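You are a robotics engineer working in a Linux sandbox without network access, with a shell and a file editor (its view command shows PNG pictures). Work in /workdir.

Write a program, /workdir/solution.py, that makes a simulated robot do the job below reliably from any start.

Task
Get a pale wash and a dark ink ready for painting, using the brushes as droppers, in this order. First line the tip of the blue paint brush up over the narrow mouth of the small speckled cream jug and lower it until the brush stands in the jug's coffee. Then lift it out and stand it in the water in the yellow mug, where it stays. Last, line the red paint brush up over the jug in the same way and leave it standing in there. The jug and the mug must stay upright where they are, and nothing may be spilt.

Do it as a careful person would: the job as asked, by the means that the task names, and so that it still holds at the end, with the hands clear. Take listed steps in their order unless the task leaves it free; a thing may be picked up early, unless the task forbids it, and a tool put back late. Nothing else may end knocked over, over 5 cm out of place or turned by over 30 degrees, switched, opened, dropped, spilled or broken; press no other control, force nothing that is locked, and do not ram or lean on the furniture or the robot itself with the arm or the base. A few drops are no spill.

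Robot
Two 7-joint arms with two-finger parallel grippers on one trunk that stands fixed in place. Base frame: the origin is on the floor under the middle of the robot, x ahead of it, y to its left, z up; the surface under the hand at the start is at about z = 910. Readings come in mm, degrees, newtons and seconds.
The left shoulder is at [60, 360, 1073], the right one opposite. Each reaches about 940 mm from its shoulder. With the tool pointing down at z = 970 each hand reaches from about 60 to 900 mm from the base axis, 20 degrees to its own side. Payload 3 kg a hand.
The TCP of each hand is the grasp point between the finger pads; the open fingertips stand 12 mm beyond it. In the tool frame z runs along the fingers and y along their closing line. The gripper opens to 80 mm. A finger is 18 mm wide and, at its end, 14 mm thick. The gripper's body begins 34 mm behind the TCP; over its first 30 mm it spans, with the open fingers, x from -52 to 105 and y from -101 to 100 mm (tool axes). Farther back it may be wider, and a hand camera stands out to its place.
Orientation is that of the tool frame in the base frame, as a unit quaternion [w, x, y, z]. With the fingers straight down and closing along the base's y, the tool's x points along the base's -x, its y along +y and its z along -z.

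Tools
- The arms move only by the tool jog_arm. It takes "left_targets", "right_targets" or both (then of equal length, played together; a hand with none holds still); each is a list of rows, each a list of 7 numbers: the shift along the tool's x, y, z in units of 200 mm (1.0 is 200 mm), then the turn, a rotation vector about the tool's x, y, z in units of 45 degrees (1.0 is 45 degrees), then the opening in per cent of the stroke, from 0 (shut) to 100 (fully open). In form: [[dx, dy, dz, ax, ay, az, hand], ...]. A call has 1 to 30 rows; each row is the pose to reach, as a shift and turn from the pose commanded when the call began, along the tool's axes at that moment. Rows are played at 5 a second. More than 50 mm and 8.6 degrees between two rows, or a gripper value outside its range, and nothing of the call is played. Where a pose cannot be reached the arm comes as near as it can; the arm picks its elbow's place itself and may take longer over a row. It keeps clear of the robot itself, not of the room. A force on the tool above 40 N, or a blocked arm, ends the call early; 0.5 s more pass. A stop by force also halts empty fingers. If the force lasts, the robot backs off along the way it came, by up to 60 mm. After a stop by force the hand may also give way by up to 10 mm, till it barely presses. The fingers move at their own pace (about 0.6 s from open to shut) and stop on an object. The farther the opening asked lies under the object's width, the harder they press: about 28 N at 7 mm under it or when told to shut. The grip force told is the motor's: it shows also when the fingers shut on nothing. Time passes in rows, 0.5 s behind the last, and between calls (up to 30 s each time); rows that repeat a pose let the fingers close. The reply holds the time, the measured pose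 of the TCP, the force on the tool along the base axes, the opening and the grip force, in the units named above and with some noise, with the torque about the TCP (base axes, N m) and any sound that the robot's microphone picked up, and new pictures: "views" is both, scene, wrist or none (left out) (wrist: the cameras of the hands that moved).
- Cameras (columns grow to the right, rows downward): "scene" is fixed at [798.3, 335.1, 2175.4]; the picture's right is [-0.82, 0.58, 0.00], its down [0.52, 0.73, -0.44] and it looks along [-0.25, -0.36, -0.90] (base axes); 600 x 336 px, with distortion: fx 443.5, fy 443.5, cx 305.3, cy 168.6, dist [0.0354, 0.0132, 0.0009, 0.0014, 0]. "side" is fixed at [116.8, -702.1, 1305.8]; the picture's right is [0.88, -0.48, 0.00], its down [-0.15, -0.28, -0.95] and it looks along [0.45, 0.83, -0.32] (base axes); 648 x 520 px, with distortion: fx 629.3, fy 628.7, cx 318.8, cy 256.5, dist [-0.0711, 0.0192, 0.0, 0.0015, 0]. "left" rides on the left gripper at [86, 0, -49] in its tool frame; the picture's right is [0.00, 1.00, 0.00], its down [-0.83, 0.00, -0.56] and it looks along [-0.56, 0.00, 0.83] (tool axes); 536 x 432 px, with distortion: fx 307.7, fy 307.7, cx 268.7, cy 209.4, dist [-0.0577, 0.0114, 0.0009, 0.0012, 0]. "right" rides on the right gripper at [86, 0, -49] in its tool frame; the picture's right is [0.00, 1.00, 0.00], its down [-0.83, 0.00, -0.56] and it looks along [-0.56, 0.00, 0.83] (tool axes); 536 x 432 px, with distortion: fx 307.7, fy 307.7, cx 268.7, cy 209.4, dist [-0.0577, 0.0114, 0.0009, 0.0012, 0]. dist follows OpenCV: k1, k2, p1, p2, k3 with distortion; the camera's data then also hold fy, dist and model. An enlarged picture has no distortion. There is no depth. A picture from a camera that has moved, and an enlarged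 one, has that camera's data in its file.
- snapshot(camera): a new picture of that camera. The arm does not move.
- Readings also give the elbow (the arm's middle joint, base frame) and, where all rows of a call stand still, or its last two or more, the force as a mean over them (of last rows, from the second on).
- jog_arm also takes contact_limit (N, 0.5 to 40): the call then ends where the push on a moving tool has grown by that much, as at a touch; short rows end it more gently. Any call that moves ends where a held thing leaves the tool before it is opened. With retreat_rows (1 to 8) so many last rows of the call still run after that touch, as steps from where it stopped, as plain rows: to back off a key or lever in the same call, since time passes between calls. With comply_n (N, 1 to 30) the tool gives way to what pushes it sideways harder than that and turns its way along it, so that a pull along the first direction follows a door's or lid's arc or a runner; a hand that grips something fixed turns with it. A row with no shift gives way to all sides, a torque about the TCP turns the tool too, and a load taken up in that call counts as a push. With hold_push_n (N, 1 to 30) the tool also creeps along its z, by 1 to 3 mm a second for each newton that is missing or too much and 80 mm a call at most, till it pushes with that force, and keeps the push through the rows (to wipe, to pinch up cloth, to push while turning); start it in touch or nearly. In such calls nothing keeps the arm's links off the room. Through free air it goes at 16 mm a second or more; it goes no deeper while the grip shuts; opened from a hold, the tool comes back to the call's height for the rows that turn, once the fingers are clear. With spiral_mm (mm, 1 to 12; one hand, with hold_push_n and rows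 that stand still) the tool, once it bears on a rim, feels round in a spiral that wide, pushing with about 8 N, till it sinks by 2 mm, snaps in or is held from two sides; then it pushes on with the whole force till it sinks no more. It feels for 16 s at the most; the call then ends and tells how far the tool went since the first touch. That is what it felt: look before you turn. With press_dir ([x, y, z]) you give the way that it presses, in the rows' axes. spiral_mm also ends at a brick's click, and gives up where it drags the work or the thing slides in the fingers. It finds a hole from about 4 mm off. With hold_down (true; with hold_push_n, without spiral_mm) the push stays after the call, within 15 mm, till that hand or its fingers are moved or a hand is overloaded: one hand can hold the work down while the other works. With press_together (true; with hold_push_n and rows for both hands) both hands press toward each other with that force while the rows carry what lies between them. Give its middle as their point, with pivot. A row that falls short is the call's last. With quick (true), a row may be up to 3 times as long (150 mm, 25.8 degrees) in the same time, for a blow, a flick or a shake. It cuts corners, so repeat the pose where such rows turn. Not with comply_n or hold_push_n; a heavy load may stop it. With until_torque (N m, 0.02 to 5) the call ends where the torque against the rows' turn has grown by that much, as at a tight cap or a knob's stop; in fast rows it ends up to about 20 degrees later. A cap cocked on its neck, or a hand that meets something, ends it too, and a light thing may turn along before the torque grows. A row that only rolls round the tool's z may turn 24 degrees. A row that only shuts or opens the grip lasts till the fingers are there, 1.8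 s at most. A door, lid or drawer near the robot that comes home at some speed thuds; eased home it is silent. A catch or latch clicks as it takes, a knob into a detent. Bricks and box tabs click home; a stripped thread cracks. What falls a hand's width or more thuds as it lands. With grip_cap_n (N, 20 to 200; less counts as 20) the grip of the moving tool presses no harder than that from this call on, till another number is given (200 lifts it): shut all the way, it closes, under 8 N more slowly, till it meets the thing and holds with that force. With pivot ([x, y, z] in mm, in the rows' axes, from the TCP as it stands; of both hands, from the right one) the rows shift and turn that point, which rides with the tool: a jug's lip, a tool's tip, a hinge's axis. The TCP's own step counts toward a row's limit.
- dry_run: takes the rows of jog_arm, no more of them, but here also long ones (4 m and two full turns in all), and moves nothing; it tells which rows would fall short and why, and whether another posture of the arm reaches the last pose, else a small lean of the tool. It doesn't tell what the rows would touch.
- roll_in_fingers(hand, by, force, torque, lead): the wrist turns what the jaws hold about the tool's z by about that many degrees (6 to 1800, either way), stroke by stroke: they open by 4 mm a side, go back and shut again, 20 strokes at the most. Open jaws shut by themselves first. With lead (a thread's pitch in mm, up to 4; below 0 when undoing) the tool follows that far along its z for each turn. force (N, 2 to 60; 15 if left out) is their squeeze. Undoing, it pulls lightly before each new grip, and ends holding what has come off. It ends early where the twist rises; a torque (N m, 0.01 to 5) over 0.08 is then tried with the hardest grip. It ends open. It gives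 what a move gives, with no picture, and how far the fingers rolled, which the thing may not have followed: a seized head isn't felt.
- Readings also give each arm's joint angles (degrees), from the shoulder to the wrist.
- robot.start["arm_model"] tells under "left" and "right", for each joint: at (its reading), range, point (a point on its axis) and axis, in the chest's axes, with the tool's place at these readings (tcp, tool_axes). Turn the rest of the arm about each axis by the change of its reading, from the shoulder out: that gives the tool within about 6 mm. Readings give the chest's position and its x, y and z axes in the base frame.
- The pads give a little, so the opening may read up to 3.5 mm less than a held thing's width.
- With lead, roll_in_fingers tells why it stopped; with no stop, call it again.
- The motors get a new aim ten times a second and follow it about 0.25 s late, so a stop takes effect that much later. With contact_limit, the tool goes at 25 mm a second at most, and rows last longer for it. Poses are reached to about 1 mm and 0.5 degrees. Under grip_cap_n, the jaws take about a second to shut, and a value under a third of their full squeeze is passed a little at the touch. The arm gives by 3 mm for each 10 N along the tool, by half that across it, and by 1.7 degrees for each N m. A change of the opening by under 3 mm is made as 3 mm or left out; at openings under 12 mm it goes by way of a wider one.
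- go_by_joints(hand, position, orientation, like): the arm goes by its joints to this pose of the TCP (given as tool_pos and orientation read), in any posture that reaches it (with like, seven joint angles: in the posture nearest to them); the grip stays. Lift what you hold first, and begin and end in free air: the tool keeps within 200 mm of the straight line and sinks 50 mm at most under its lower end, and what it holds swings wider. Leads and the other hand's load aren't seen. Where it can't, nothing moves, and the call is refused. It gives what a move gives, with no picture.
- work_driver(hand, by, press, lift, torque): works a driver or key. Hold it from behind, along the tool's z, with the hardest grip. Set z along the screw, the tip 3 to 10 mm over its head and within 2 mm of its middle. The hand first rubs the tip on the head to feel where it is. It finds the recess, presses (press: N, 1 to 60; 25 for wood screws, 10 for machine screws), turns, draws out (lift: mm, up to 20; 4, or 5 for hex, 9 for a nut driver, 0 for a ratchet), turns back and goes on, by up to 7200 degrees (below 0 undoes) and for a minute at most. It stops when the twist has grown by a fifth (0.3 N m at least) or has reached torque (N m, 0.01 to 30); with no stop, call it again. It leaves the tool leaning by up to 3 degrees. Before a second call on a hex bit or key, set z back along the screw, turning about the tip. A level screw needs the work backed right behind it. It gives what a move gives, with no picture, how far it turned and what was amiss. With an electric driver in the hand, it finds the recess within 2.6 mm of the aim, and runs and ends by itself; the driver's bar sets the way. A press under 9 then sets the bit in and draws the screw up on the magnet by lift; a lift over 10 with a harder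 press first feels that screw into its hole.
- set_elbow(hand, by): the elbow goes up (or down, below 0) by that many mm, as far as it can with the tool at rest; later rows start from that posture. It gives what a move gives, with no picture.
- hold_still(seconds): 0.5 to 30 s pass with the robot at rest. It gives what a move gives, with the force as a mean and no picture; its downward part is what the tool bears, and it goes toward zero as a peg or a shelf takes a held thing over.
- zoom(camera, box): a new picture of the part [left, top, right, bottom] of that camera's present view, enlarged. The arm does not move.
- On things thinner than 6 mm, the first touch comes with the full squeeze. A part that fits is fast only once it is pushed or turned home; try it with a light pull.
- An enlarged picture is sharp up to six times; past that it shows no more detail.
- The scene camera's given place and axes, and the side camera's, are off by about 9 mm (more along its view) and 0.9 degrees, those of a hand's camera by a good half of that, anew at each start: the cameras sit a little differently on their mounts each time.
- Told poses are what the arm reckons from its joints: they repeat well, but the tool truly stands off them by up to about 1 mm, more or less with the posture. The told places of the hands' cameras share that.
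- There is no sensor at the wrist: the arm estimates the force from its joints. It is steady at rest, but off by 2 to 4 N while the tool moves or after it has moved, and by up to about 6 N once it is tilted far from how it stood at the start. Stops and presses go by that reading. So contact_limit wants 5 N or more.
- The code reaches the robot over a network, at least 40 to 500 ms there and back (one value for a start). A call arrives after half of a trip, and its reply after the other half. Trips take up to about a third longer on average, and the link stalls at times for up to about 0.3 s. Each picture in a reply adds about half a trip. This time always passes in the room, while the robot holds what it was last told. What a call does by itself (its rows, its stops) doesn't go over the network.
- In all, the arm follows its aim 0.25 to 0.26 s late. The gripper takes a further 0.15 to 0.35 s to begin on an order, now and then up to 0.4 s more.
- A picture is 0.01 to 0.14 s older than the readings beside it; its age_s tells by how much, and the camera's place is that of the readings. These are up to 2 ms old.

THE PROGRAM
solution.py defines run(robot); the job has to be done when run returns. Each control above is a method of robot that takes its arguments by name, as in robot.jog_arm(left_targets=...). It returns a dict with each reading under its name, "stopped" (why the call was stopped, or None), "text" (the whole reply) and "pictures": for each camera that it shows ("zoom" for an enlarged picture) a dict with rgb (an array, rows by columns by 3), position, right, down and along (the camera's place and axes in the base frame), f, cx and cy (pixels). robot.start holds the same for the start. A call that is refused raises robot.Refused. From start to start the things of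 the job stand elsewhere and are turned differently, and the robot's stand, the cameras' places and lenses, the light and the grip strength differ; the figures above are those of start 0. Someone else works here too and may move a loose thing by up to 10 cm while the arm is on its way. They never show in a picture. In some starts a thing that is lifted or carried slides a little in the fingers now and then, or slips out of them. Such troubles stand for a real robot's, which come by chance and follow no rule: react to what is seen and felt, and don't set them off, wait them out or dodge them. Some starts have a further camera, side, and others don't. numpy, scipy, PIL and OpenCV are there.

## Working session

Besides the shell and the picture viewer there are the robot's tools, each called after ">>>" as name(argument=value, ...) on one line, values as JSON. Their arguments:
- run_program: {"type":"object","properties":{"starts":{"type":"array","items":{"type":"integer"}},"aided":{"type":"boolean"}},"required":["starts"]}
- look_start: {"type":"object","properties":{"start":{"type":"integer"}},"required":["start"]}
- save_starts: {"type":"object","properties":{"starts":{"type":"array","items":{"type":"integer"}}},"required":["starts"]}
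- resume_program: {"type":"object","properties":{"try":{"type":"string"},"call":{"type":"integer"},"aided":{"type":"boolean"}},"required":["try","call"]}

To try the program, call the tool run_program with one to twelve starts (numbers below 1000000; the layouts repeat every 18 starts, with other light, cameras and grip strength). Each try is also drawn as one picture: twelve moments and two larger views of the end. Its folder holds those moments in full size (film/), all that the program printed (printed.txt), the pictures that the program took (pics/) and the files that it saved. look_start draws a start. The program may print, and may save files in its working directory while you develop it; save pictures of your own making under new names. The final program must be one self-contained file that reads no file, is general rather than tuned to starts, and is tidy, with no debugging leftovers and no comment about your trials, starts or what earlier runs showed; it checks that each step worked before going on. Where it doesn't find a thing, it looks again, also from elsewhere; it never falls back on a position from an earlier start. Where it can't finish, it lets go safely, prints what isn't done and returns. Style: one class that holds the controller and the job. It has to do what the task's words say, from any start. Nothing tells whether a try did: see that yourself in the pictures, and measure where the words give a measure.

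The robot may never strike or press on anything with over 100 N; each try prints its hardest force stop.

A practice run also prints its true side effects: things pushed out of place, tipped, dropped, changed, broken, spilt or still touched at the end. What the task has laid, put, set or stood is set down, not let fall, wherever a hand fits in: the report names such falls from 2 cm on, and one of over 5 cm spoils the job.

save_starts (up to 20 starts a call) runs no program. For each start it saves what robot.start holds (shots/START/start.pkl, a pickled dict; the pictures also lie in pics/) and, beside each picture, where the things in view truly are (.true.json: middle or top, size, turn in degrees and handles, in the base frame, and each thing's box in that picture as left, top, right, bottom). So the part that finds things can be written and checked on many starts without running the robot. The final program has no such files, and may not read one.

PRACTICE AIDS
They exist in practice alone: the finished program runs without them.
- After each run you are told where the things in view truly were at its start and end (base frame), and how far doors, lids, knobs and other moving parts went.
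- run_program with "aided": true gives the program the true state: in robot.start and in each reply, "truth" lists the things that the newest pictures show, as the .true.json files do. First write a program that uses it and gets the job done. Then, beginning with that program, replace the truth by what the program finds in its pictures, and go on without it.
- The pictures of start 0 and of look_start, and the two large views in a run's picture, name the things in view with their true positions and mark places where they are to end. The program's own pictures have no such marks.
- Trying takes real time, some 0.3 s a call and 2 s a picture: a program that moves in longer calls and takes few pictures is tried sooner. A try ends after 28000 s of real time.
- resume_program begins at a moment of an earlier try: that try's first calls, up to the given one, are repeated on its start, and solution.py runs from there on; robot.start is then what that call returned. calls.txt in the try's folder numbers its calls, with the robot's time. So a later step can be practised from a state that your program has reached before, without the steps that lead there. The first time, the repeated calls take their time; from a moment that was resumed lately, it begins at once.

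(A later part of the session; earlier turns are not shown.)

```bash
cd /workdir/dev; cat p2_vision.py
```

```text
    # ---------------------------------------------------------------- pictures

    def look(self, side):
        return self.view(side, self.call("snapshot", camera=side)["pictures"][side])

    def view(self, side, picture):
        """A picture with its camera, its colour maps, and the part of it that the robot leaves free."""
        axes = np.column_stack([picture["right"], picture["down"], picture["along"]])
        view = Record(side=side, place=np.array(picture["position"], float), axes=Rotation.from_matrix(axes).as_matrix(),
                      focal=np.array([picture["f"], picture.get("fy", picture["f"])]),
                      middle=np.array([picture["cx"], picture["cy"]]), dist=np.array(picture.get("dist", np.zeros(5))))
        rgb = picture["rgb"].astype(np.float32)
        view.open = np.ones(rgb.shape[:2], np.float32)
        other = OTHER[side]
        fingers = self.placed(self.finger_balls(self.readings[side + "_gripper_width"]), *self.pose(side))
        balls = np.vstack([fingers + [0, 0, 0, 6], self.balls(other, self.joints(other))])
        for pixel, depth, radius in zip(*self.project(view, balls[:, :3]), balls[:, 3]):
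            if depth > radius and np.abs(pixel).max() < 5000:
                cv2.circle(view.open, tuple(pixel.astype(int).tolist()), int(1.15 * radius * view.focal[0] / depth), 0, -1)
        view.grey = rgb.mean(-1)
        smooth = cv2.GaussianBlur(rgb, (0, 0), 0.8)
        plain = smooth[(view.open > 0) & (np.ptp(smooth, axis=-1) < 0.2 * view.grey) & (view.grey > 50)]
        if len(plain) > 1000:
            smooth /= np.median(plain / plain.mean(-1, keepdims=True), axis=0)
        level = np.median(plain) if len(plain) > 1000 else 128.0
        light = smooth.mean(-1)
        red, green, blue = np.moveaxis(smooth / (light[..., None] + 0.1 * level), -1, 0)
        warm, rosy = (red + green) / 2 - blue, red - green

        def ramp(value, low, high):
            return np.clip((value - low) / (high - low), 0, 1).astype(np.float32)

        view.colour = {
            "red": np.maximum(np.minimum(red - 2 * green + blue, red - blue), 0).astype(np.float32),
            "blue": np.maximum(np.minimum(blue - red, 2 * (blue - green)), 0).astype(np.float32),
            "yellow": ramp(warm - 2 * np.maximum(rosy - 0.1, 0), 0.3, 0.7),
            "cream": ramp(warm - 1.5 * np.abs(rosy - 0.015), 0.02, 0.08) * ramp(-warm, -0.55, -0.35),
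            "thing": np.maximum(ramp(np.hypot(warm, rosy), 0.04, 0.09), ramp(-light, -0.55 * level, -0.45 * level)),
        }
        return view

    def camera(self, view, error=None):
        """Where a view's camera truly is, and its axes."""
        error = self.mount_error[view.side] if error is None else error
        return view.place + view.axes @ error[:3], view.axes @ Rotation.from_rotvec(error[3:], degrees=True).as_matrix()

    def project(self, view, points):
        """The pixels at which these points show, and their depths."""
        place, axes = self.camera(view)
        seen = (points - place) @ axes
        depth = seen[..., 2]
        x, y = (np.clip(seen[..., k] / np.maximum(depth, 1.0), -4, 4) for k in (0, 1))
        k1, k2, p1, p2, k3 = view.dist
        r2 = x * x + y * y
        gain = 1 + r2 * (k1 + r2 * (k2 + r2 * k3))
        bent = np.stack([x * gain + 2 * p1 * x * y + p2 * (r2 + 2 * x * x),
                         y * gain + 2 * p2 * x * y + p1 * (r2 + 2 * y * y)], -1)
        return bent * view.focal + view.middle, depth

    def sample(self, view, points, *images):
        """What these images of a view hold at a grid of points; nought outside the picture."""
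        pixels, depth = self.project(view, points)
        pixels = np.where(depth[..., None] > 20, pixels, -10).astype(np.float32)
        return [cv2.remap(image, pixels, None, cv2.INTER_LINEAR) for image in images]

    # ------------------------------------------------------------- the counter

    def speckle(self, view, step):
        """The counter's fine pattern as this view shows it from above, and where it shows at all."""
        points = self.at_height(self.lattice(MAP_LOW, MAP_HIGH, step), COUNTER_Z)
        grey, thing, free = self.sample(view, points, view.grey, view.colour["thing"], view.open)
        shown = cv2.erode(((free > 0.99) & (cv2.blur(thing, (5, 5)) < 0.5)).astype(np.uint8), np.ones((3, 3))) > 0
        fine = cv2.GaussianBlur(grey, (0, 0), 0.7) - cv2.GaussianBlur(grey, (0, 0), 2.5)
        fine /= np.sqrt(cv2.GaussianBlur(fine * fine, (0, 0), 3.0) + 0.5)
        return fine * shown, shown

    def calibrate(self, views):
        """Finds how the hand cameras sit on their mounts, by matching the counter's speckle between views."""
        step, half, search = 1.25, 20, 18
        patterns = [self.speckle(view, step) for view in views]
        rays = []
        for (a, (first, first_shown)), (b, (second, second_shown)) in itertools.combinations(enumerate(patterns), 2):
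            reach = half + search
            for i, j in itertools.product(*(range(reach, size - reach, 2 * half) for size in first.shape)):
                patch = np.s_[i - half:i + half + 1, j - half:j + half + 1]
                if min(first_shown[patch].mean(), second_shown[patch].mean()) < 0.9:
                    continue
                match = cv2.matchTemplate(second[i - reach:i + reach + 1, j - reach:j + reach + 1], first[patch],
                                          cv2.TM_CCOEFF_NORMED)
                u, v = np.unravel_index(match.argmax(), match.shape)
                if match[u, v] < 0.35 or min(u, v) == 0 or max(u, v) == 2 * search:
                    continue
                near = np.maximum(match[u - 1:u + 2, v - 1:v + 2] - match[u, v] / 2, 0)
                shift = np.array([u, v]) - search - 1 + ndimage.center_of_mass(near)
                for index, cell in ((a, np.array([i, j])), (b, [i, j] + shift)):
                    place, axes = self.camera(views[index])
                    rays.append([index, *((np.append(MAP_LOW + step * cell, COUNTER_Z) - place) @ axes)])
        if len(rays) < 60:
            return
        which, rays = np.array(rays)[:, 0].astype(int), np.array(rays)[:, 1:]
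        spread = np.tile([4, 4, 9, 0.4, 0.4, 0.4], 2)

        def misfit(unknown):
            errors = dict(zip(OTHER, unknown.reshape(2, 6)))
            cameras = [self.camera(view, errors[view.side]) for view in views]
            places, axes = (np.array(part)[which] for part in zip(*cameras))
            ways = self.apply(axes, rays)
            hits = places[:, :2] + ways[:, :2] * (COUNTER_Z - places[:, 2:]) / ways[:, 2:]
            return np.r_[(hits[::2] - hits[1::2]).ravel() / 3, unknown / spread]

        unknown = optimize.least_squares(misfit, np.zeros(12), loss="soft_l1", f_scale=0.5, x_scale=spread).x
        self.mount_error = dict(zip(OTHER, unknown.reshape(2, 6)))

    def map_counter(self, views):
        """Maps where the counter is bare, and how high the things on it may be."""
        fine = 4
        agreement = 0
        for (first, _), (second, _) in itertools.combinations([self.speckle(v, MAP_CELL / fine) for v in views], 2):
            agreement = np.maximum(agreement, cv2.blur(first * second, (13, 13))[::fine, ::fine])
        bare = np.zeros(self.cells.shape[:2], bool)
        bare[:agreement.shape[0], :agreement.shape[1]] = agreement[:bare.shape[0], :bare.shape[1]] > 0.35
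        labels, _ = ndimage.label(ndimage.binary_opening(bare, np.ones((5, 5))))
        if labels.any():
            self.bare = labels == np.bincount(labels[labels > 0]).argmax()

        if not self.bare.any():
            return

        # A place is empty if some view sees plain grey through it. Beyond the counter's front
        # and left edge the background has colours of its own, so a view says nothing there.
        front, left = self.cells[self.bare][:, 0].min() + 10, self.cells[self.bare][:, 1].max() - 10
        levels = np.arange(12.0, MAP_HEIGHT, MAP_CELL)
        points = np.concatenate([self.at_height(self.cells, COUNTER_Z + level) for level in levels])
        empty, witnesses = False, 0
        for view in views:
            tint = cv2.morphologyEx(np.maximum(view.colour["red"], view.colour["blue"]), cv2.MORPH_TOPHAT, np.ones((11, 11)))
            brush = cv2.dilate(tint, np.ones((3, 3))) > 0.15
            thing = ((cv2.blur(view.colour["thing"], (3, 3)) > 0.5) & ~brush).astype(np.uint8)
            thing = cv2.dilate(cv2.morphologyEx(thing, cv2.MORPH_CLOSE, np.ones((7, 7))), np.ones((3, 3)))
            thing, free = self.sample(view, points, thing.astype(np.float32), view.open)
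            place, _ = self.camera(view)
            behind = place + (points - place) * (place[2] - COUNTER_Z) / np.maximum(place[2] - points[..., 2:], 1)
            empty = empty | ((free > 0.99) & (thing < 0.01))
            witnesses = witnesses + ((free > 0.99) & (behind[..., 0] > front) & (behind[..., 1] < left))
        solid = ((witnesses >= 2) & ~empty).reshape(len(levels), *self.bare.shape)
        labels, _ = ndimage.label(solid)
        levels = levels[:, None, None]
        grounded = np.isin(labels, labels[0][solid[0]]) | ((solid.cumsum(0) * MAP_CELL > 0.55 * levels) & (levels < 190))
        self.clutter = ((solid & grounded) * levels).max(0)

    # ------------------------------------------------------------- the vessels

    def vessel_fit(self, view, shape, centre, half, step):
        """How well a vessel's outline fits its colour in this view for centres round this one, and with what weight."""
        heights, radii = shape.profile.T
        middle = COUNTER_Z + heights[-1] / 2
        place, _ = self.camera(view)
        slope = (centre[:2] - place[:2]) / (middle - place[2])
        band = 6.0
        size = step * np.ceil((1.15 * radii.max() + band + np.abs(slope) * heights[-1] * 0.65) / step)
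        if size.max() > 160:
            return 0.0, 0.0
        offsets = self.lattice(-size, size, step)
        levels = np.linspace(0, heights[-1], 17)
        shares = (COUNTER_Z + levels - middle) / (middle - place[2])
        off_axis = np.linalg.norm(offsets + shares[:, None, None, None] * (centre[:2] + offsets - place[:2]), axis=-1)
        outside = (off_axis - np.interp(levels, heights, radii)[:, None, None]).min(0)
        wall = ((outside < 0) & (outside > -2 * band) & (off_axis[-1] > radii[-1] - 3)).astype(np.float32)
        rim = ((outside > 0) & (outside < band)).astype(np.float32)
        points = self.at_height(centre[:2] + self.lattice(-size - half, size + half, step), middle)
        colour, free = self.sample(view, points, view.colour[shape.colour], view.open)
        (in_wall, wall_free), (in_rim, rim_free) = (
            [cv2.matchTemplate(image, mask / max(mask.sum(), 1), cv2.TM_CCORR) for image in (colour * free, free)]
            for mask in (wall, rim))
        weight = np.clip(2 * np.minimum(wall_free, rim_free) - 0.8, 0, 1)
        return in_wall / np.maximum(wall_free, 0.1) - in_rim / np.maximum(rim_free, 0.1), weight

    def best_centre(self, views, name, centre, half, step):
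        """The best fitting centre of a vessel near this one, its fit, and how much of it could be seen."""
        fits = [self.vessel_fit(view, VESSELS[name], centre, half, step) for view in views]
        offsets = self.lattice([-half] * 2, [half] * 2, step)
        weight = sum(weight for _, weight in fits) + np.zeros(offsets.shape[:2])
        score = sum(fit * weight for fit, weight in fits) / np.maximum(weight, 1.0)
        best = np.unravel_index(score.argmax(), score.shape)
        return np.append(centre[:2] + offsets[best], COUNTER_Z), score[best], weight[best]

    def find_vessel(self, views, name, low, high):
        """Where a vessel stands within these bounds, or None."""
        tiles = self.lattice(np.add(low, 48), high, 96).reshape(-1, 2)
        centre, _, _ = max((self.best_centre(views, name, tile, 48, 4.0) for tile in tiles), key=lambda fit: fit[1])
        centre, score, _ = self.best_centre(views, name, centre, 8, 1.0)
        return centre if score > 0.25 else None

    # ------------------------------------------------------------- the brushes

    def stroke(self, view, colour, origin, first, second, half, step, hidden=45.0):
        """The handle-like stroke of this colour on a piece of a plane, as its thick end and its other end, or None.

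        A stretch of the given length may be hidden.
        """
        grid = self.lattice(-np.array(half), half, step)
        tint, = self.sample(view, origin + grid[..., :1] * first + grid[..., 1:] * second, view.colour[colour])
        width = int(18 / step) | 1
        tint = cv2.morphologyEx(tint, cv2.MORPH_TOPHAT, cv2.getStructuringElement(cv2.MORPH_ELLIPSE, (width, width)))
        marked = tint > 0.13
        lines = cv2.HoughLinesP(marked.astype(np.uint8), 1, np.pi / 360, int(20 / step),
                                minLineLength=25 / step, maxLineGap=6 / step)
        spots, weights = grid[marked], tint[marked].astype(float)
        best, best_mass = None, 0.0
        for j0, i0, j1, i1 in [] if lines is None else lines[:60, 0]:
            centre, way = (grid[i0, j0] + grid[i1, j1]) / 2, self.unit(grid[i1, j1] - grid[i0, j0])
            span = np.array([-0.5, 0.5]) * np.linalg.norm(grid[i1, j1] - grid[i0, j0])
            for _ in range(4):
                along, across = (spots - centre) @ way, (spots - centre) @ [-way[1], way[0]]
                near = (np.abs(across) < 6) & (along > span[0] - hidden) & (along < span[1] + hidden)
                ticks = np.arange(along[near].min() - 1.5 * step, along[near].max() + 2 * step, step)
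                mass = ndimage.uniform_filter1d(np.histogram(along[near], ticks, weights=weights[near])[0], 3)
                solid = ndimage.binary_opening(mass > 0.2 * np.percentile(mass, 90), np.ones(int(5 / step)))
                if not solid.any():
                    break
                near &= solid[np.clip(np.digitize(along, ticks) - 1, 0, len(solid) - 1)]
                ends = centre + np.outer(ticks[np.flatnonzero(solid)[[0, -1]] + [0, 1]], way)
                centre = np.average(spots[near], axis=0, weights=weights[near])
                way = np.linalg.eigh(np.cov(spots[near].T, aweights=weights[near]))[1][:, 1]
                span = np.sort((ends - centre) @ way)
            else:
                beside = (np.abs(across) >= 6) & (np.abs(across) < 12) & (along > span[0]) & (along < span[1])
                total = weights[near].sum() - 3 * weights[beside].sum()
                if np.ptp(span) < BRUSH_LENGTH and total > max(best_mass, 40 / step ** 2):
                    best, best_mass = centre + np.outer(span[np.argsort(np.abs(span))], way), total
        return None if best is None else origin + best[:, :1] * first + best[:, 1:] * second

    def find_lying(self, views, colour):
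        """A brush that views from different sides agree to lie on the counter, or None."""
        origin, half = np.append((MAP_LOW + MAP_HIGH) / 2, COUNTER_Z + BRUSH_RADIUS), (MAP_HIGH - MAP_LOW) / 2
        strokes, places = [], []
        for view in views:
            ends = self.stroke(view, colour, origin, *np.eye(3)[:2], half, 1.5)
            if ends is not None and abs(np.linalg.norm(ends[1] - ends[0]) - (BRUSH_LENGTH - BRUSH_NECK)) < 14:
                strokes.append(ends)
                places.append(view.place)
        strokes, places = np.array(strokes), np.array(places)
        group = max((np.linalg.norm(strokes - ends, axis=-1).max(-1) < 15 for ends in strokes), key=np.sum, default=None)
        if group is None or np.ptp(places[group], axis=0).max() < 160:
            return None
        neck, end = strokes[group].mean(0)
        axis = self.unit(end - neck)
        return Record(tip=neck - BRUSH_NECK * axis, axis=axis, vessel=None)

    def still_lies(self, views, colour):
        """Tells whether a brush is where it was found, by the first of these views that shows the place."""
        brush = self.brushes[colour]
        along, across = np.moveaxis(self.lattice((5, -7), (BRUSH_LENGTH + 40, 7), 0.5)[::8], -1, 0)
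        points = brush.tip + along[..., None] * brush.axis + across[..., None] * np.cross(UP, brush.axis)
        beyond = np.maximum(BRUSH_NECK - along[:, 0], along[:, 0] - BRUSH_LENGTH)
        for view in views:
            tint, free = self.sample(view, points, view.colour[colour], view.open)
            steep = self.unit(self.camera(view)[0] - points)[..., 2] > 0.4
            shown, coloured = ((free > 0.99) & steep).all(1), np.ptp(tint, axis=1) > 0.1
            if (shown & (beyond < -12)).sum() >= 10:
                return coloured[shown & (beyond < -12)].mean() > 0.85 and coloured[shown & (beyond > 12)].sum() < 3
        return True

    def find_standing(self, views, colour, name):
        """A brush that stands in this vessel, from views of at least two sides, or None."""
        shape, centre = VESSELS[name], self.vessels[name].centre
        heights = np.array([shape.floor, shape.profile[-1, 0], 150.0])
        middle = centre + 120 * UP
        # Each view gives a plane that the brush lies in: a line at each of the three heights.
        normals, offsets = [], []
        for view in views:
            place, _ = self.camera(view)
            axes = self.frame(middle - place, UP)
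            ends = self.stroke(view, colour, middle, axes[:, 0], axes[:, 1], (110, 120), 1.0)
            if ends is not None:
                normal = self.unit(np.cross(ends[0] - place, ends[1] - place))
                normals.append(normal[:2])
                offsets.append(normal @ (place - centre) - normal[2] * heights)
        normals, offsets = np.array(normals), np.array(offsets)
        groups = []
        for pair in map(list, itertools.combinations(range(len(normals)), 2)):
            if np.linalg.svd(normals[pair])[1][-1] > 0.22:
                spots = np.linalg.solve(normals[pair], offsets[pair])
                if (np.linalg.norm(spots, axis=0) < [48, shape.profile[-1, 1] + 7, 130]).all():
                    groups.append(np.abs(normals @ spots - offsets).max(1) < 7)
        group = max(groups, key=np.sum, default=None)
        if group is None or 2 * group.sum() < len(normals):
            return None
        low, _, high = np.linalg.lstsq(normals[group], offsets[group], rcond=None)[0].T
        return Record(tip=centre + [*low, shape.floor], axis=self.unit([*(high - low), np.ptp(heights)]), vessel=name)

    def find_held(self, view):
        """Measures how the held brush sits between the pads. Tells whether it could be seen."""
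        held = self.held
        place, axes = self.pose(held.side)
        tip, axis = place + axes @ held.tip, axes @ held.axis
        middle = tip + (BRUSH_NECK + BRUSH_LENGTH) / 2 * axis
        ends = self.stroke(view, held.colour, middle, axis, np.cross(axes[:, 1], axis), (130, 90), 0.7, 110.0)
        if ends is None:
            return False
        neck, end = (ends[np.argsort(ends @ axis)] - place) @ axes
        axis = self.unit(end - neck)
        # Either end of the handle may be hidden, so the one counts that tells of the lesser shift.
        tips = np.array([neck - BRUSH_NECK * axis, end - BRUSH_LENGTH * axis])
        shifts = np.abs(tips @ axis - held.tip @ held.axis)
        if (np.linalg.norm(end - neck) < 35 or np.linalg.norm(np.cross(neck, axis)) > 25
                or min(shifts.min(), 2 * np.linalg.norm(tips[0] - tips[1])) > 25):
            return False
        held.tip, held.axis = tips[shifts.argmin()], axis
        return True
```

```bash
cd /workdir/dev; cat p3_job.py
```

```text
    # --------------------------------------------------------------- the survey

    def go_to_lookout(self, side, lookout, jitter=0.0):
        mirror = np.array([1, 1 if side == "left" else -1, 1])
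        shifts = np.array(list(itertools.product((0, -50), (0, 50), (0, -50, 50))), float)
        places = lookout[0] + shifts + self.random.uniform(-jitter, jitter, 3)
        return self.aim(side, places * mirror, lookout[1] * mirror, np.linalg.norm(shifts, axis=1) / 40)

    def park(self, *sides):
        """Takes these hands, or else both, out of the way, to where their cameras overlook the counter."""
        away = [side for side in sides or OTHER if not np.allclose(self.joints(side), self.parked.get(side, 999), atol=1)]
        away.sort(key=lambda side: -self.pose(side)[0][2])
        for side in away * 2:
            if side in away and self.go_to_lookout(side, PARKING):
                self.parked[side] = self.joints(side)
                away.remove(side)

    def survey(self, jitter=0.0):
        """Looks over the counter with the empty hands, and finds the vessels, the brushes and what else stands there."""
        empty = [OTHER[self.held.side]] if self.held else list(OTHER)
        self.park(*empty)
        views = [self.look(side) for side in OTHER]
        for side in empty:
            views += [self.look(side) for lookout in LOOKOUTS if self.go_to_lookout(side, lookout, jitter)]
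            self.park(side)
        if not self.held:
            self.calibrate(views)
            self.map_counter(views)
            self.brushes = {}
        earlier, self.vessels = self.vessels, {}
        for name, shape in VESSELS.items():
            centre = self.find_vessel(views, name, MAP_LOW, MAP_HIGH)
            if centre is None:
                print(f"The {name} is not to be seen.")
                continue
            if self.held and name in earlier and np.linalg.norm(centre - earlier[name].centre) > 9:
                self.clutter[np.linalg.norm(self.cells - earlier[name].centre[:2], axis=-1) < shape.reach + 6] = 0
            off_axis, height = np.linalg.norm(self.cells - centre[:2], axis=-1), shape.profile[-1, 0]
            self.clutter[(off_axis < shape.reach + 6) & (self.clutter > height) & (self.clutter < height + 110)] = height
            mapped = (self.clutter[off_axis < shape.profile[:, 1].max()] > 20).mean() > 0.5
            self.vessels[name] = Record(centre=centre, mapped=mapped)
        for colour in {colour for colour, _ in STEPS} - {self.held and self.held.colour}:
            brush = self.find_lying(views, colour)
            if brush:
                near = np.linalg.norm(self.cells[..., None, :] - self.brush_points(brush)[:, :2], axis=-1).min(-1) < 18
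                self.clutter[near & (self.clutter <= 30)] = 0
            for name in self.vessels:
                brush = brush or self.find_standing(views, colour, name)
            if brush:
                self.brushes[colour] = brush
            else:
                print(f"The {colour} brush is not to be seen.")
        self.update_field()

    def vessels_in_place(self, views, needed=None):
        """Tells whether the needed vessel shows where it was found, and no vessel's place shows empty."""
        for name, vessel in self.vessels.items():
            _, score, shown = self.best_centre(views, name, vessel.centre, 4, 2.0)
            if score < 0.15 and shown > 0.7:
                return False
        if needed:
            vessel = self.vessels[needed]
            centre, score, _ = self.best_centre(views, needed, vessel.centre, 12, 1.0)
            if score < 0.22 or np.linalg.norm(centre - vessel.centre) > 9:
                return False
            vessel.centre = (vessel.centre + centre) / 2
        return True

    def watch(self, side, name, postures):
        """Takes a hand's camera to where it sees a vessel, and the other hand at work there, from the side."""
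        other, centre = OTHER[side], self.vessels[name].centre
        bearing, slope, distance = (grid.ravel() for grid in np.meshgrid(
            np.arange(0, 360, 12.0), np.radians([28, 36, 44]), [270.0, 340.0, 410.0]))
        ways = np.cos(slope)[:, None] * self.heading(bearing) + np.sin(slope)[:, None] * UP
        places = centre + 120 * UP + distance[:, None] * ways
        square = np.abs(ways @ self.pose(other)[1][:, 1])
        hidden = np.zeros(len(places))
        worker = self.balls(other, postures[[0, len(postures) // 2]]).reshape(-1, 4)
        for height in (45, 100, 170):
            sight = np.linspace(centre + height * UP + 70 * ways, places, 14, axis=1)
            sight = np.concatenate([sight, np.full(sight.shape[:2] + (1,), 8.0)], -1)
            hidden += np.minimum(self.room_gap(sight), self.ball_gap(sight, worker)) < 0
        costs = 6 * (1 - square) + distance / 150 + 3 * hidden + self.random.uniform(0, self.variety, len(places))
        usable = square > 0.4
        return self.aim(side, places[usable], centre + 120 * UP, costs[usable], postures)

    # ------------------------------------------------------------------- plans

    def pose_for(self, hold, tip, axis, facing):
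        """The tool's pose that puts a held brush's tip here and its shaft along this axis, the fingers facing this way."""
        axes = self.frame(axis, facing) @ self.frame(hold.axis, UP).T
        return tip - self.apply(axes, hold.tip), axes

    @staticmethod
    def fingertip_depth(down):
        """How far the fingertips reach beyond the TCP in this direction, given in the tool's axes."""
        return FINGERTIP * down[..., 2] + FINGER_HALF_WIDTH * np.abs(down[..., 0])

    def holds(self, pitches, reaches, lying):
        """The ways to hold a brush, as its tip and axis in the tool's frame."""
        for sign, pitch, reach in itertools.product((1, -1), pitches, reaches):
            cos, sin = np.cos(np.radians(pitch)), np.sin(np.radians(pitch))
            axis, ahead = np.array([sign * cos, 0, -sin]), np.array([sign * sin, 0, cos])
            depth = self.fingertip_depth(ahead) + FINGER_CLEARANCE - BRUSH_RADIUS if lying else 2.0
            hold = Record(tip=depth * ahead - reach * axis, axis=axis, reach=reach,
                          cost=min(abs(reach - (115 if lying else 138)) / 22, 2) ** 2 + min(abs(pitch - 20) / 30, 2) ** 2)
            if self.ball_gap(np.c_[self.brush_points(hold), np.full(16, 3.0)], np.array(HAND_BALLS, float)) > 4:
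                yield hold

    def grasps(self, side, brush, any_way):
        """The ways for a hand to take a brush: by its handle, or any way at all, also askew so that it turns as the pads close."""
        if brush.vessel:
            facings = self.heading(np.arange(0, 360, 20)) @ self.frame(brush.axis, [1, 0, 0]).T
            return [Record(hold=hold, facing=facing, cost=hold.cost)
                    for hold in self.holds(range(10, 51, 10), (130, 140, 150), False) for facing in facings]
        holds = (self.holds(range(-60, 61, 10), range(30, 151, 10), True) if any_way
                 else self.holds(range(-10, 41, 10), range(100, 151, 10), True))
        nearer = self.unit(self.at_height(self.shoulder[side] - brush.tip, 0))
        grasps = []
        for hold, skew in itertools.product(holds, (0, 18, -18, 35, -35) if any_way else (0,)):
            if skew and abs(hold.axis[2]) > 0.01:
                continue
            pinch = brush.tip + hold.reach * brush.axis
            swept = pinch + (self.brush_points(brush) - pinch) @ self.turn(2, np.radians(np.linspace(0, -skew, 4)))
            if not skew or self.room_gap(np.c_[swept.reshape(-1, 3), np.full(64, BRUSH_RADIUS)]) > 8:
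                grasps += [Record(hold=hold, skew=skew, slant=slant * nearer, cost=hold.cost + abs(skew) / 10 + slant / 60)
                           for slant in (0, 60)]
        return grasps

    def grasp_motion(self, grasp, brush):
        """The poses on the way in to a brush, and those that lift it."""
        if brush.vessel is None:
            axis = self.turn(2, np.radians(grasp.skew)) @ brush.axis
            place, axes = self.pose_for(grasp.hold, brush.tip + grasp.hold.reach * (brush.axis - axis), axis, -UP)
            way_in = [(place + shift, axes) for shift in ((SAFE_HEIGHT + 25) * UP + grasp.slant, 14 * UP, 0)]
            return Record(way_in=way_in, way_out=way_in[1::-1], grasp=grasp, cost=grasp.cost)
        place, axes = self.pose_for(grasp.hold, brush.tip, brush.axis, grasp.facing)
        way_in = [(place + shift, axes) for shift in (50 * UP - 65 * axes[:, 2], -65 * axes[:, 2], 0)]
        facing = Rotation.align_vectors([UP], [brush.axis])[0].apply(grasp.facing)
        way_out = [self.pose_for(grasp.hold, self.vessels[brush.vessel].centre + height * UP, UP, facing)
                   for height in (32, SAFE_HEIGHT + 28)]
        return Record(way_in=way_in, way_out=way_out, grasp=grasp, cost=grasp.cost)

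    def stand_motion(self, hold, name, facing):
        """The poses that line a brush up, dip it, lower it and lean it on the rim, and those that leave it there."""
        shape, centre = VESSELS[name], self.vessels[name].centre
        rim = shape.profile[-1, 0]
        way_in = [self.pose_for(hold, centre + height * UP, UP, facing)
                  for height in (SAFE_HEIGHT + 28, rim + 9, rim - 15, shape.floor + 10)]
        leaning = (shape.bore_height - shape.floor) * UP + (shape.bore - BRUSH_RADIUS - 4) * facing
        place, axes = self.pose_for(hold, centre + (shape.floor + 1.5) * UP, leaning, facing)
        behind = place - 65 * self.unit(axes[:, 2] - max(axes[2, 2], 0) * UP)
        return Record(way_in=way_in + [(place, axes)], way_out=[(behind, axes), (behind + 50 * UP, axes)], facing=facing, cost=0)

    def lay_motion(self, spot, slope):
        """The poses that lay the held brush on the counter, and those that leave it there."""
        place, axes = self.pose_for(self.held, spot.tip, np.cos(slope) * spot.axis + np.sin(slope) * UP, -UP)
        place[2] = max(place[2] + 1, COUNTER_Z + self.fingertip_depth(-axes[2]) + FINGER_CLEARANCE)
        way_in = [(place + height * UP, axes) for height in (SAFE_HEIGHT + 25, 14, 0)]
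        return Record(way_in=way_in, way_out=way_in[:1], spot=spot, cost=spot.cost)

    def clear_path(self, side, joints, poses, least_gap):
        """The postures on straight lines through these poses, or None if they can't be had with this gap."""
        path = self.follow(side, joints, poses)
        return path if path is not None and self.work_gap(side, path, BRUSH_OPENING).min() >= least_gap else None

    def plans(self, side, start, motions, least_gap):
        """Yields those of these motions that this arm can make, the cheapest first, with the postures passed."""
        places, axes = (np.reshape([motion.way_in[-1][k] for motion in motions], shape)
                        for k, shape in enumerate([(-1, 3), (-1, 3, 3)]))
        costs = np.array([motion.cost for motion in motions]) + self.random.uniform(0, self.variety, len(motions))
        other = self.balls(OTHER[side], self.joints(OTHER[side]))
        failed, done = [], set()
        for index, joints, cost in self.ranked(side, start, places, axes, costs, least_gap, BRUSH_OPENING):
            if index in done or any(index == earlier and np.abs(joints - posture).max() < 25 for earlier, posture in failed):
                continue
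            motion = motions[index]
            inward = self.clear_path(side, joints, motion.way_in[-2::-1], least_gap)
            outward = None if inward is None else self.clear_path(side, joints, motion.way_out, least_gap)
            if outward is None:
                failed.append((index, joints))
                if len(failed) > 25 + len(motions) // 10:
                    return
                continue
            done.add(index)
            postures = np.concatenate([inward[::-1], outward])
            crowding = max(120 - self.ball_gap(self.balls(side, postures), other).min(), 0)
            yield Record(**vars(motion), side=side, postures=postures,
                         total=cost + self.strain(side, postures).max() + crowding / 40)

    def stand_plans(self, side, start, hold, name, least_gap):
        """Yields the ways to stand a brush that is held like this in a vessel, the best first."""
        motions = [self.stand_motion(hold, name, facing) for facing in self.heading(np.arange(0, 360, 15))]
        return self.plans(side, start, motions, least_gap)

    def plan_grasp(self, brush, name, least_gap):
        """The best grasp from which a brush can be stood in this vessel (with none named: lifted at all), or None."""
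        choices = []
        for side in OTHER:
            motions = [self.grasp_motion(grasp, brush) for grasp in self.grasps(side, brush, any_way=name is None)]
            hopeless, wanted = set(), len(choices) + 3
            for plan in self.plans(side, self.joints(side), motions, least_gap):
                hold = plan.grasp.hold
                if id(hold) in hopeless:
                    continue
                sequel = next(self.stand_plans(side, plan.postures[-1], hold, name, least_gap), None) if name else plan
                if sequel:
                    choices.append((plan.total + sequel.total, plan))
                else:
                    hopeless.add(id(hold))
                if len(choices) == wanted:
                    break
        return min(choices, key=lambda choice: choice[0], default=(0, None))[1]

    def plan_lay(self, name, least_gap):
        """The best way to lay the held brush on a bare, roomy spot, from which it can be taken to this vessel (if any)."""
        side = self.held.side
        room = ndimage.distance_transform_edt(self.bare & (self.field[..., 0] > 0), sampling=MAP_CELL)
        middles = self.at_height(self.cells[::6, ::6].reshape(-1, 2), COUNTER_Z + BRUSH_RADIUS)
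        spots = []
        for way in self.heading(np.arange(0, 360, 30)):
            points = middles + np.linspace(-0.5, 0.5, 7)[:, None, None] * BRUSH_LENGTH * way
            gaps = ndimage.map_coordinates(room, ((points[..., :2] - MAP_LOW) / MAP_CELL).T, order=1).min(1)
            costs = np.abs(middles[:, 0] - 640) / 60 - np.minimum(gaps, 130) / 15
            spots += [Record(tip=points[0, k], axis=way, vessel=None, cost=costs[k])
                      for k in np.argsort(costs)[:4] if gaps[k] > 30]
        for slope in np.radians([0] if name else [0, 15, 30]):
            for plan in self.plans(side, self.joints(side), [self.lay_motion(spot, slope) for spot in spots], least_gap):
                if name is None or self.plan_grasp(plan.spot, name, least_gap):
                    return plan
        return None

    @staticmethod
    def roomiest(planner):
        """The plan made with the widest gap that allows one."""
        return next(filter(None, map(planner, PLAN_GAPS)), None)

    # ----------------------------------------------------------------- the job

    def holding(self):
        """Tells whether a brush is between the fingers, and forgets one that has slipped out."""
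        if self.held and self.call("hold_still", seconds=0.5)[self.held.side + "_gripper_width"] < BRUSH_WIDTHS[0]:
            print(f"The {self.held.colour} brush has slipped out of the fingers.")
            self.grip(self.held.side, BRUSH_OPENING)
            self.held = None
        return self.held is not None

    def sight(self, side, colour):
        """The brush as the cameras show it now, or None if it or a vessel is no longer where it was."""
        brush = self.brushes[colour]
        views = [self.look(side), self.look(OTHER[side])]
        if not self.vessels_in_place(views, brush.vessel):
            return None
        if brush.vessel is None:
            return brush if self.still_lies(views, colour) else None
        seen = self.find_standing(views, colour, brush.vessel)
        return seen if seen and np.linalg.norm(self.brush_points(seen) - self.brush_points(brush), axis=1)[8:].max() < 15 else None

    def take(self, colour, name):
        """Takes a brush up from the counter or out of a vessel. Tells whether it is in the hand."""
        brush = self.brushes[colour]
        self.update_field(without=colour)
        plan = (self.roomiest(lambda gap: self.plan_grasp(brush, name, gap))
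                or self.roomiest(lambda gap: self.plan_grasp(brush, None, gap)))
        self.update_field()
        if plan is None:
            print(f"No hand can get at the {colour} brush.")
            return False
        side = plan.side
        self.grip(side, BRUSH_OPENING)
        if not self.travel(side, plan.postures[0]):
            return False
        if brush.vessel:
            self.watch(OTHER[side], brush.vessel, plan.postures)
        for stage, speed in ((1, 25), (2, 25 if brush.vessel else 10)):
            brush = self.sight(side, colour)
            if brush is None:
                print(f"The {colour} brush or a vessel is not where it was.")
                break
            motion = self.grasp_motion(plan.grasp, brush)
            if not self.slide(side, [motion.way_in[stage]], speed, contact_limit=8):
                print(f"The hand met something on its way to the {colour} brush.")
                break
        else:
            self.slide(side, motion.way_in[2:])
            if BRUSH_WIDTHS[0] < self.grip(side, 0) < BRUSH_WIDTHS[1]:
                self.held = Record(side=side, colour=colour, tip=plan.grasp.hold.tip, axis=plan.grasp.hold.axis)
                self.set_down.pop(colour, None)
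                del self.brushes[colour]
                self.update_field()
                if not self.slide(side, motion.way_out, speed=60):
                    self.slide(side, motion.way_out[-1:], speed=60)
                return self.holding()
            print(f"The fingers missed the {colour} brush.")
            self.grip(side, BRUSH_OPENING)
        self.slide(side, plan.way_in[stage - 1::-1])
        return False

    def line_up(self, name, facing, stage):
        """Brings the held brush to a stage of its way into a vessel, and corrects it by what the other camera sees."""
        side = self.held.side
        for _ in range(5):
            motion = self.stand_motion(self.held, name, facing)
            if (self.clear_path(side, self.joints(side), motion.way_in[stage:] + motion.way_out, 0.0) is None
                    or not self.slide(side, [motion.way_in[stage]], speed=25, contact_limit=7)):
                return False
            view = self.look(OTHER[side])
            if not (self.holding() and self.vessels_in_place([view], name) and self.find_held(view)):
                return False
            distance, angle = self.apart(self.pose(side), self.stand_motion(self.held, name, facing).way_in[stage])
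            if distance < 4 and angle < 2.5:
                return True
        return False

    def stand(self, name):
        """Takes the held brush to a vessel, so that the other hand can watch, and stands it there. Tells whether it stands."""
        side = self.held.side
        self.park(OTHER[side])
        for gap in PLAN_GAPS:
            for plan in itertools.islice(self.stand_plans(side, self.joints(side), self.held, name, gap), 0, 8, 2):
                if not self.travel(side, plan.postures[0]):
                    return False
                if self.watch(OTHER[side], name, plan.postures):
                    return self.lower(name, plan)
        print(f"Laying the {self.held.colour} brush down to take it anew.")
        self.lay_down(name)
        return False

    def lower(self, name, plan):
        """Lines the held brush up, lowers it into a vessel and lets go. Tells whether it is seen to stand there."""
        side, colour = self.held.side, self.held.colour
        top = self.pose(side)[0][2]
        lined_up = all(self.line_up(name, plan.facing, stage) for stage in range(3))
        motion = lined_up and self.stand_motion(self.held, name, plan.facing)
        if not (motion and self.slide(side, motion.way_in[3:4], speed=25, contact_limit=6)):
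            print(f"The {colour} brush could not be lined up with the {name}.")
            place, axes = self.pose(side)
            self.slide(side, [(self.at_height(place, max(place[2], top + 15)), axes)], speed=60)
            return False
        self.slide(side, motion.way_in[4:], speed=20, contact_limit=6)
        self.held, self.set_down[colour] = None, name
        self.grip(side, BRUSH_OPENING)
        self.slide(side, motion.way_out, speed=60)
        brush = self.find_standing([self.look(side), self.look(OTHER[side])], colour, name)
        leaning = Record(tip=self.vessels[name].centre, axis=self.unit(3 * UP + plan.facing), vessel=None)
        self.brushes[colour] = brush or leaning
        self.update_field()
        return brush is not None

    def lay_down(self, name=None):
        """Lays the held brush on a free part of the counter, if possible so that it can be taken to this vessel."""
        side = self.held.side
        plan = name and self.roomiest(lambda gap: self.plan_lay(name, gap)) or self.roomiest(lambda gap: self.plan_lay(None, gap))
        if plan and self.travel(side, plan.postures[0]):
            if self.slide(side, plan.way_in[1:2], speed=25, contact_limit=8):
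                self.slide(side, plan.way_in[2:], speed=10, contact_limit=7)
            self.held = None
            self.grip(side, BRUSH_OPENING)
            self.slide(side, plan.way_out)

    def stands(self, colour, name):
        """Tells whether a brush was set down in this vessel and was last seen standing there."""
        return self.set_down.get(colour) == name and colour in self.brushes and self.brushes[colour].vessel == name

    def do_step(self, colour, name):
        """Stands a brush in a vessel, looking round afresh after each mishap. Tells whether it is done."""
        for attempt in range(ATTEMPTS):
            self.variety = min(attempt, 4)
            if attempt:
                self.holding()
                self.survey(jitter=40.0)
            if self.stands(colour, name):
                return True
            if (len(self.vessels) == len(VESSELS) and self.set_down.keys() <= self.brushes.keys()
                    and (self.holding() or colour in self.brushes)):
                if not self.held:
                    self.park()
                if (self.held or self.take(colour, name)) and self.stand(name):
                    return True
        return False

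    def run(self):
        self.survey()
        steps = list(STEPS)
        while steps and self.do_step(*steps[0]):
            print("The {} brush stands in the {}.".format(*steps.pop(0)))
        if not steps:
            self.survey()
            steps = [step for step in dict(STEPS).items() if not self.do_step(*step)]
        for _ in range(3):
            if self.holding():
                self.lay_down()
        self.park()
        for colour, name in steps:
            print(f"Not done: standing the {colour} brush in the {name}.")


def run(robot):
    BrushJob(robot).run()
```

```bash
cd /workdir/dev; cat dbg.py rl.py lg.sh build.sh; cat ../runs/015_start43/printed.txt
```

```text
import pickle,time
np.set_printoptions(precision=1,suppress=True,linewidth=200)
_L=open('dbg.txt','w',buffering=1);_print=print;_P=[]
def print(*a):
    _print(*a);_L.write('## '+' '.join(map(str,a))+'\n')
def _fmt(x):
    if isinstance(x,Record):
        d={k:v for k,v in vars(x).items() if k in('tip','centre','side','vessel','total','facing','mapped')}
        if hasattr(x,'axis'): d['axis']=(100*np.asarray(x.axis))
        if hasattr(x,'grasp'): h=x.grasp.hold;d['skew']=getattr(x.grasp,'skew',0);d['slant']=np.linalg.norm(getattr(x.grasp,'slant',0));d['hold']=str((int(np.sign(h.axis[0])),round(np.degrees(np.arcsin(-h.axis[2]))),round(-h.tip@h.axis)))
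        if hasattr(x,'postures'): d['q']=x.postures[0].round()
        return '{'+' '.join(f'{k}={_fmt(v)}' for k,v in d.items())+'}'
    if isinstance(x,dict): return ' '.join(f'{k}:{_fmt(v)}' for k,v in x.items())
    if isinstance(x,(float,np.floating)): return f'{x:.2f}'
    if isinstance(x,(list,tuple)): return f'[{len(x)}]'
    if isinstance(x,np.ndarray) and x.size>8: return '[..]'
    return '' if callable(x) else str(x)
def _wrap(name,extra=None):
    f=getattr(BrushJob,name)
    def g(self,*a,**k):
        r=f(self,*a,**k)
        _L.write(f"{self.readings['time_s']:.0f} {name}({' '.join(map(_fmt,a))}) -> {_fmt(r)} {extra(self,*a) if extra else ''}\n");return r
    setattr(BrushJob,name,g)
def _tr(self):
    out=''
    for t in self.readings.get('truth') or []:
        if isinstance(t,dict) and t.get('name') in('paint brush','small coffee jug','mug'): out+=f" T{t['centre']}" if t['name']=='paint brush' and t['centre'][2]>1020 else ''
    return out
def _held(self,*a):
    h=self.held;p,R=self.pose(h.side);return f"{_fmt(h)} tip {p+R@h.tip} mid {p+R@(h.tip+92.5*h.axis)}"+_tr(self)
_wrap('survey',lambda s,*a:_fmt(s.vessels)+' '+_fmt(s.brushes)+' '+_fmt(s.mount_error))
_wrap('slide',lambda s,side,poses,*a:f"at {s.pose(side)[0]} err {poses[-1][0]-s.pose(side)[0]} F {s.readings[side+'_force']} {s.readings['stopped'] or ''}")
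_wrap('find_held',_held)
_wrap('vessels_in_place',lambda s,*a:_fmt(s.vessels))
_wrap('watch',lambda s,side,*a:f"{s.pose(side)[0]}")
_wrap('travel',lambda s,*a:f"{s.readings['stopped'] or ''}")
for _n in('grip','still_lies','find_standing','take','stand','lay_down','line_up','lower'): _wrap(_n)
_rm=BrushJob.roomiest
def _roomiest(planner):
    for g in PLAN_GAPS:
        p=planner(g)
        if p: _L.write(f'plan gap {g} {_fmt(p)}\n');return p
    _L.write('plan none\n')
BrushJob.roomiest=staticmethod(_roomiest)
_call=BrushJob.call
def _c(self,control,**k):
    try: r=_call(self,control,**k)
    except self.robot.Refused as e:
        _L.write(f'REFUSED {control} {e}\n');raise
    if control=='snapshot':
        _P.append((k['camera'],r['pictures'][k['camera']],{a:b for a,b in self.readings.items() if a not in('pictures',)},
                   pickle.loads(pickle.dumps((self.held,self.vessels,self.brushes,self.mount_error)))));_L.write(f"   pic {len(_P)-1} {k['camera']}\n")
    elif r.get('stopped'): _L.write(f"STOP {control} {r['stopped']}\n")
    if control!='snapshot':
        for line in r['text'].splitlines():
            if 'sound' in line.lower() or 'heard' in line.lower(): _L.write(f'SOUND {line}\n')
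    return r
BrushJob.call=_c
def run(robot):
    j=BrushJob(robot)
    try: j.run()
    finally:
        pickle.dump(({k:v for k,v in robot.start.items() if k!='pictures'},_P,j.clutter,j.bare),open('log.pkl','wb'))
import sys,time,pickle,json,glob,re;sys.path[:0]=['/workdir','/workdir/dev']
import numpy as np,cv2
np.set_printoptions(precision=1,suppress=True,linewidth=170)
exec(''.join(open(f'/workdir/dev/{p}.py').read() for p in('p0_head','p1_motion','p2_vision','p3_job')))
class R:
    class Refused(Exception): pass
def load(run):
    run=glob.glob(f'/workdir/runs/{run}')[0]
    st,P,clutter,bare=pickle.load(open(run+'/log.pkl','rb'));r=R();r.start=st;j=BrushJob(r);j.clutter,j.bare=clutter,bare;j.P=P;j.dir=run
    return j
def at(j,i):
    side,pic,rd,state=j.P[i];j.readings=dict(rd);j.held,j.vessels,j.brushes,j.mount_error=pickle.loads(pickle.dumps(state));return j.view(side,pic)
def draw(j,i,lines=()):
    v=at(j,i);im=cv2.resize(j.P[i][1]['rgb'][...,::-1],None,fx=1,fy=1).copy()
    def pl(pts,c):
        for p in j.project(v,pts)[0]:
            if np.abs(p).max()<3000: cv2.circle(im,tuple(np.round(p).astype(int).tolist()),1,c,-1)
    for n,ve in j.vessels.items():
        h,r=VESSELS[n].profile[-1];pl(ve.centre+h*UP+r*j.heading(np.arange(0,360,20)),(0,255,0))
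    for b in list(j.brushes.values())+list(lines): pl(j.brush_points(b,count=10),(255,0,255))
    cv2.putText(im,str(i),(5,20),0,.7,(0,255,255),2);return im
def sheet(ims,n=3,out='/tmp/a.png',sc=1):
    ims=list(ims)
    while len(ims)%n: ims.append(0*ims[0])
    cv2.imwrite(out,cv2.resize(np.vstack([np.hstack(ims[i:i+n]) for i in range(0,len(ims),n)]),None,fx=sc,fy=sc,interpolation=cv2.INTER_AREA))
def hmap(j,sc=4):
    im=cv2.applyColorMap(np.clip(j.clutter,0,255).astype(np.uint8),cv2.COLORMAP_JET);im[j.clutter==0]=(60,60,60);im[j.bare&(j.clutter==0)]=(140,140,140)
    im=cv2.resize(im,None,fx=sc,fy=sc,interpolation=cv2.INTER_NEAREST)
    for b in j.brushes.values():
        for p in j.brush_points(b,count=30): cv2.circle(im,tuple(((p[:2]-MAP_LOW)/MAP_CELL*sc+sc/2)[::-1].astype(int).tolist()),1,(255,0,255),-1)
    return im[::-1,::-1].copy()
if __name__=='__main__':
    j=load(sys.argv[1]);sheet([draw(j,int(i)) for i in sys.argv[2:]])
#!/bin/bash
# lg.sh run [pattern]
grep -v '   pic\|^[0-9]* travel.*True' /workdir/runs/$1/dbg.txt | grep -E "${2:-.}" | cut -c1-${3:-210}
#!/bin/bash
cd /workdir/dev
cat p0_head.py p1_motion.py p2_vision.py p3_job.py $1 > ../solution.py && python -m py_compile ../solution.py && wc -l ../solution.py
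The blue brush or a vessel is not where it was.
The blue brush is not to be seen.
The blue brush is not to be seen.
The blue brush stands in the jug.
The blue brush stands in the mug.
The red brush stands in the jug.
```

```bash
cd /workdir/dev; grep -v 'travel.*True' ../runs/015_start43/dbg.txt | head -90 | cut -c1-330; ls ../runs/015_start43
```

```text
   pic 0 left
   pic 1 right
   pic 2 left
   pic 3 left
   pic 4 left
   pic 5 right
   pic 6 right
   pic 7 right
34 survey() -> None jug:{centre=[562. -48. 910.] mapped=True} mug:{centre=[666. 240. 910.] mapped=True} red:{tip=[810.  -55.6 913.5] vessel=None axis=[-77.9 -62.7   0. ]} blue:{tip=[677.3  -9.7 913.5] vessel=None axis=[-8.5 99.6  0. ]} left:[ 2.7 -1.9 -0.6  0.1  0.6 -0.2] right:[ 1.  -2.7  6.1  0.2  0.1  0.5]
plan gap 18.0 {side=left total=3.53 skew=0 slant=0.00 hold=(-1, 10, 110) q=[ 44.  20. -26.  98.  20.  61. 105.]}
42 grip(left 34.00) -> 34.00 
   pic 8 left
   pic 9 right
47 vessels_in_place([2] None) -> True jug:{centre=[562. -48. 910.] mapped=True} mug:{centre=[666. 240. 910.] mapped=True}
47 still_lies([2] blue) -> True 
53 slide(left [1] 25) -> True at [668.9  99.1 939.6] err [-0.9  0.8 -0.6] F [1.0, 0.9, -0.7] 
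   pic 10 left
   pic 11 right
53 vessels_in_place([2] None) -> True jug:{centre=[562. -48. 910.] mapped=True} mug:{centre=[666. 240. 910.] mapped=True}
53 still_lies([2] blue) -> False 
## The blue brush or a vessel is not where it was.
56 slide(left [2]) -> True at [ 667.3  100.7 1049.9] err [ 0.7 -0.8  0.1] F [0.8, 0.8, -1.6] 
56 take(blue jug) -> False 
   pic 12 left
   pic 13 right
   pic 14 left
   pic 15 left
   pic 16 left
   pic 17 right
   pic 18 right
   pic 19 right
86 find_standing([8] blue jug) -> None 
86 find_standing([8] blue mug) -> None 
## The blue brush is not to be seen.
86 survey() -> None jug:{centre=[561. -48. 910.] mapped=True} mug:{centre=[666. 241. 910.] mapped=True} red:{tip=[810.6 -54.7 913.5] vessel=None axis=[-77.7 -63.    0. ]} left:[ 1.8 -2.1 -1.8  0.1  0.7 -0.3] right:[ 1.2 -2.3  5.1  0.2  0.1  0.5]
   pic 20 left
   pic 21 right
   pic 22 left
   pic 23 left
   pic 24 left
   pic 25 right
   pic 26 right
   pic 27 right
114 find_standing([8] blue jug) -> None 
114 find_standing([8] blue mug) -> None 
## The blue brush is not to be seen.
114 survey() -> None jug:{centre=[561. -48. 910.] mapped=True} mug:{centre=[665. 241. 910.] mapped=True} red:{tip=[810.2 -55.2 913.5] vessel=None axis=[-77.9 -62.7   0. ]} left:[ 1.2 -1.2 -1.8  0.1  0.7 -0.2] right:[ 0.8 -2.9  4.9  0.2  0.1  0.5]
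   pic 28 left
   pic 29 right
   pic 30 left
   pic 31 left
   pic 32 left
   pic 33 right
   pic 34 right
   pic 35 right
144 survey() -> None jug:{centre=[561. -48. 910.] mapped=True} mug:{centre=[665. 240. 910.] mapped=True} red:{tip=[810.6 -55.4 913.5] vessel=None axis=[-77.8 -62.8   0. ]} blue:{tip=[603.5 -47.  913.5] vessel=None axis=[ -2.1 100.    0. ]} left:[ 1.4 -0.7 -1.5  0.2  0.7 -0.3] right:[ 1.1 -2.4  4.6  0.3  0.1  0.4]
plan gap 18.0 {side=left total=2.42 skew=0 slant=0.00 hold=(1, 10, 130) q=[ 11.   9.  14. 112.   8.  55. -68.]}
150 grip(left 34.00) -> 34.00 
   pic 36 left
   pic 37 right
152 vessels_in_place([2] None) -> True jug:{centre=[561. -48. 910.] mapped=True} mug:{centre=[665. 240. 910.] mapped=True}
152 still_lies([2] blue) -> True 
158 slide(left [1] 25) -> True at [601.4  82.8 938.8] err [-0.6  0.1  0.2] F [0.0, 1.8, -1.9] 
   pic 38 left
   pic 39 right
158 vessels_in_place([2] None) -> True jug:{centre=[561. -48. 910.] mapped=True} mug:{centre=[665. 240. 910.] mapped=True}
158 still_lies([2] blue) -> True 
161 slide(left [1] 10) -> True at [601.   82.9 925.9] err [-0.2  0.  -0.9] F [-0.1, 0.9, -1.1] 
162 slide(left [1]) -> True at [600.7  82.8 924.7] err [0.1 0.1 0.3] F [0.2, 0.1, -1.3] 
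164 grip(left 0) -> 4.00 
167 slide(left [2]) -> True at [ 600.8   83.3 1049.7] err [-0.  -0.4  0.3] F [0.5, 1.5, -2.9] 
169 take(blue jug) -> True 
179 watch(right jug [..]) -> True [ 710.1 -196.  1174. ]
180 slide(left [1]) -> True at [ 552.6  -56.1 1167.8] err [ 0.3 -0.   0.2] F [-0.8, 0.5, 4.6] 
   pic 40 right
182 vessels_in_place([1] jug) -> True jug:{centre=[560. -48. 910.] mapped=True} mug:{centre=[665. 240. 910.] mapped=True}
182 find_held({side=right}) -> True {side=left tip=[-127.4    0.    34.4] axis=[ 98.7  -0.  -16.4]} tip [ 561.2  -47.3 1036.6] mid [ 561.7  -46.9 1129.1] T[561.0, -47.0, 1131.0]
182 line_up(jug [0.7 0.7 0. ] 0) -> True 
184 slide(left [1]) -> True at [ 551.3  -56.9 1130.3] err [-0.6 -0.4  0. ] F [-0.7, 1.6, 4.5] 
   pic 41 right
186 vessels_in_place([1] jug) -> True jug:{centre=[559.5 -48.  910. ] mapped=True} mug:{centre=[665. 240. 910.] mapped=True}
186 find_held({side=right}) -> True {side=left tip=[-127.4    0.    34.8] axis=[ 98.6  -0.  -16.4]} tip [560.1 -48.3 999. ] mid [ 560.6  -47.7 1091.5] T[560.0, -48.0, 1094.0]
186 line_up(jug [0.7 0.7 0. ] 1) -> True 
187 slide(left [1]) -> True at [ 550.1  -57.8 1105.6] err [-0.1  0.3  0.8] F [-1.2, 2.3, 5.3] 
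   pic 42 right
189 vessels_in_place([1] jug) -> True jug:{centre=[559.5 -48.  910. ] mapped=True} mug:{centre=[665. 240. 910.] mapped=True}
189 find_held({side=right}) -> True {side=left tip=[-126.8    0.    34.4] axis=[ 98.7  -0.  -16.3]} tip [559.6 -48.6 975.3] mid [ 559.6  -48.5 1067.8] T[559.0, -49.0, 1069.0]
189 line_up(jug [0.7 0.7 0. ] 2) -> True 
192 slide(left [1]) -> True at [ 549.8  -56.9 1055.9] err [ 0.4 -0.4 -0.2] F [-0.5, 1.6, 5.6] 
195 slide(left [1]) -> True at [ 570.7  -37.4 1046.6] err [-0.3  0.3  0.4] F [-1.9, 1.2, 3.8] 
calls.txt
dbg.txt
film
film.png
log.pkl
pics
printed.txt
solution.py
```

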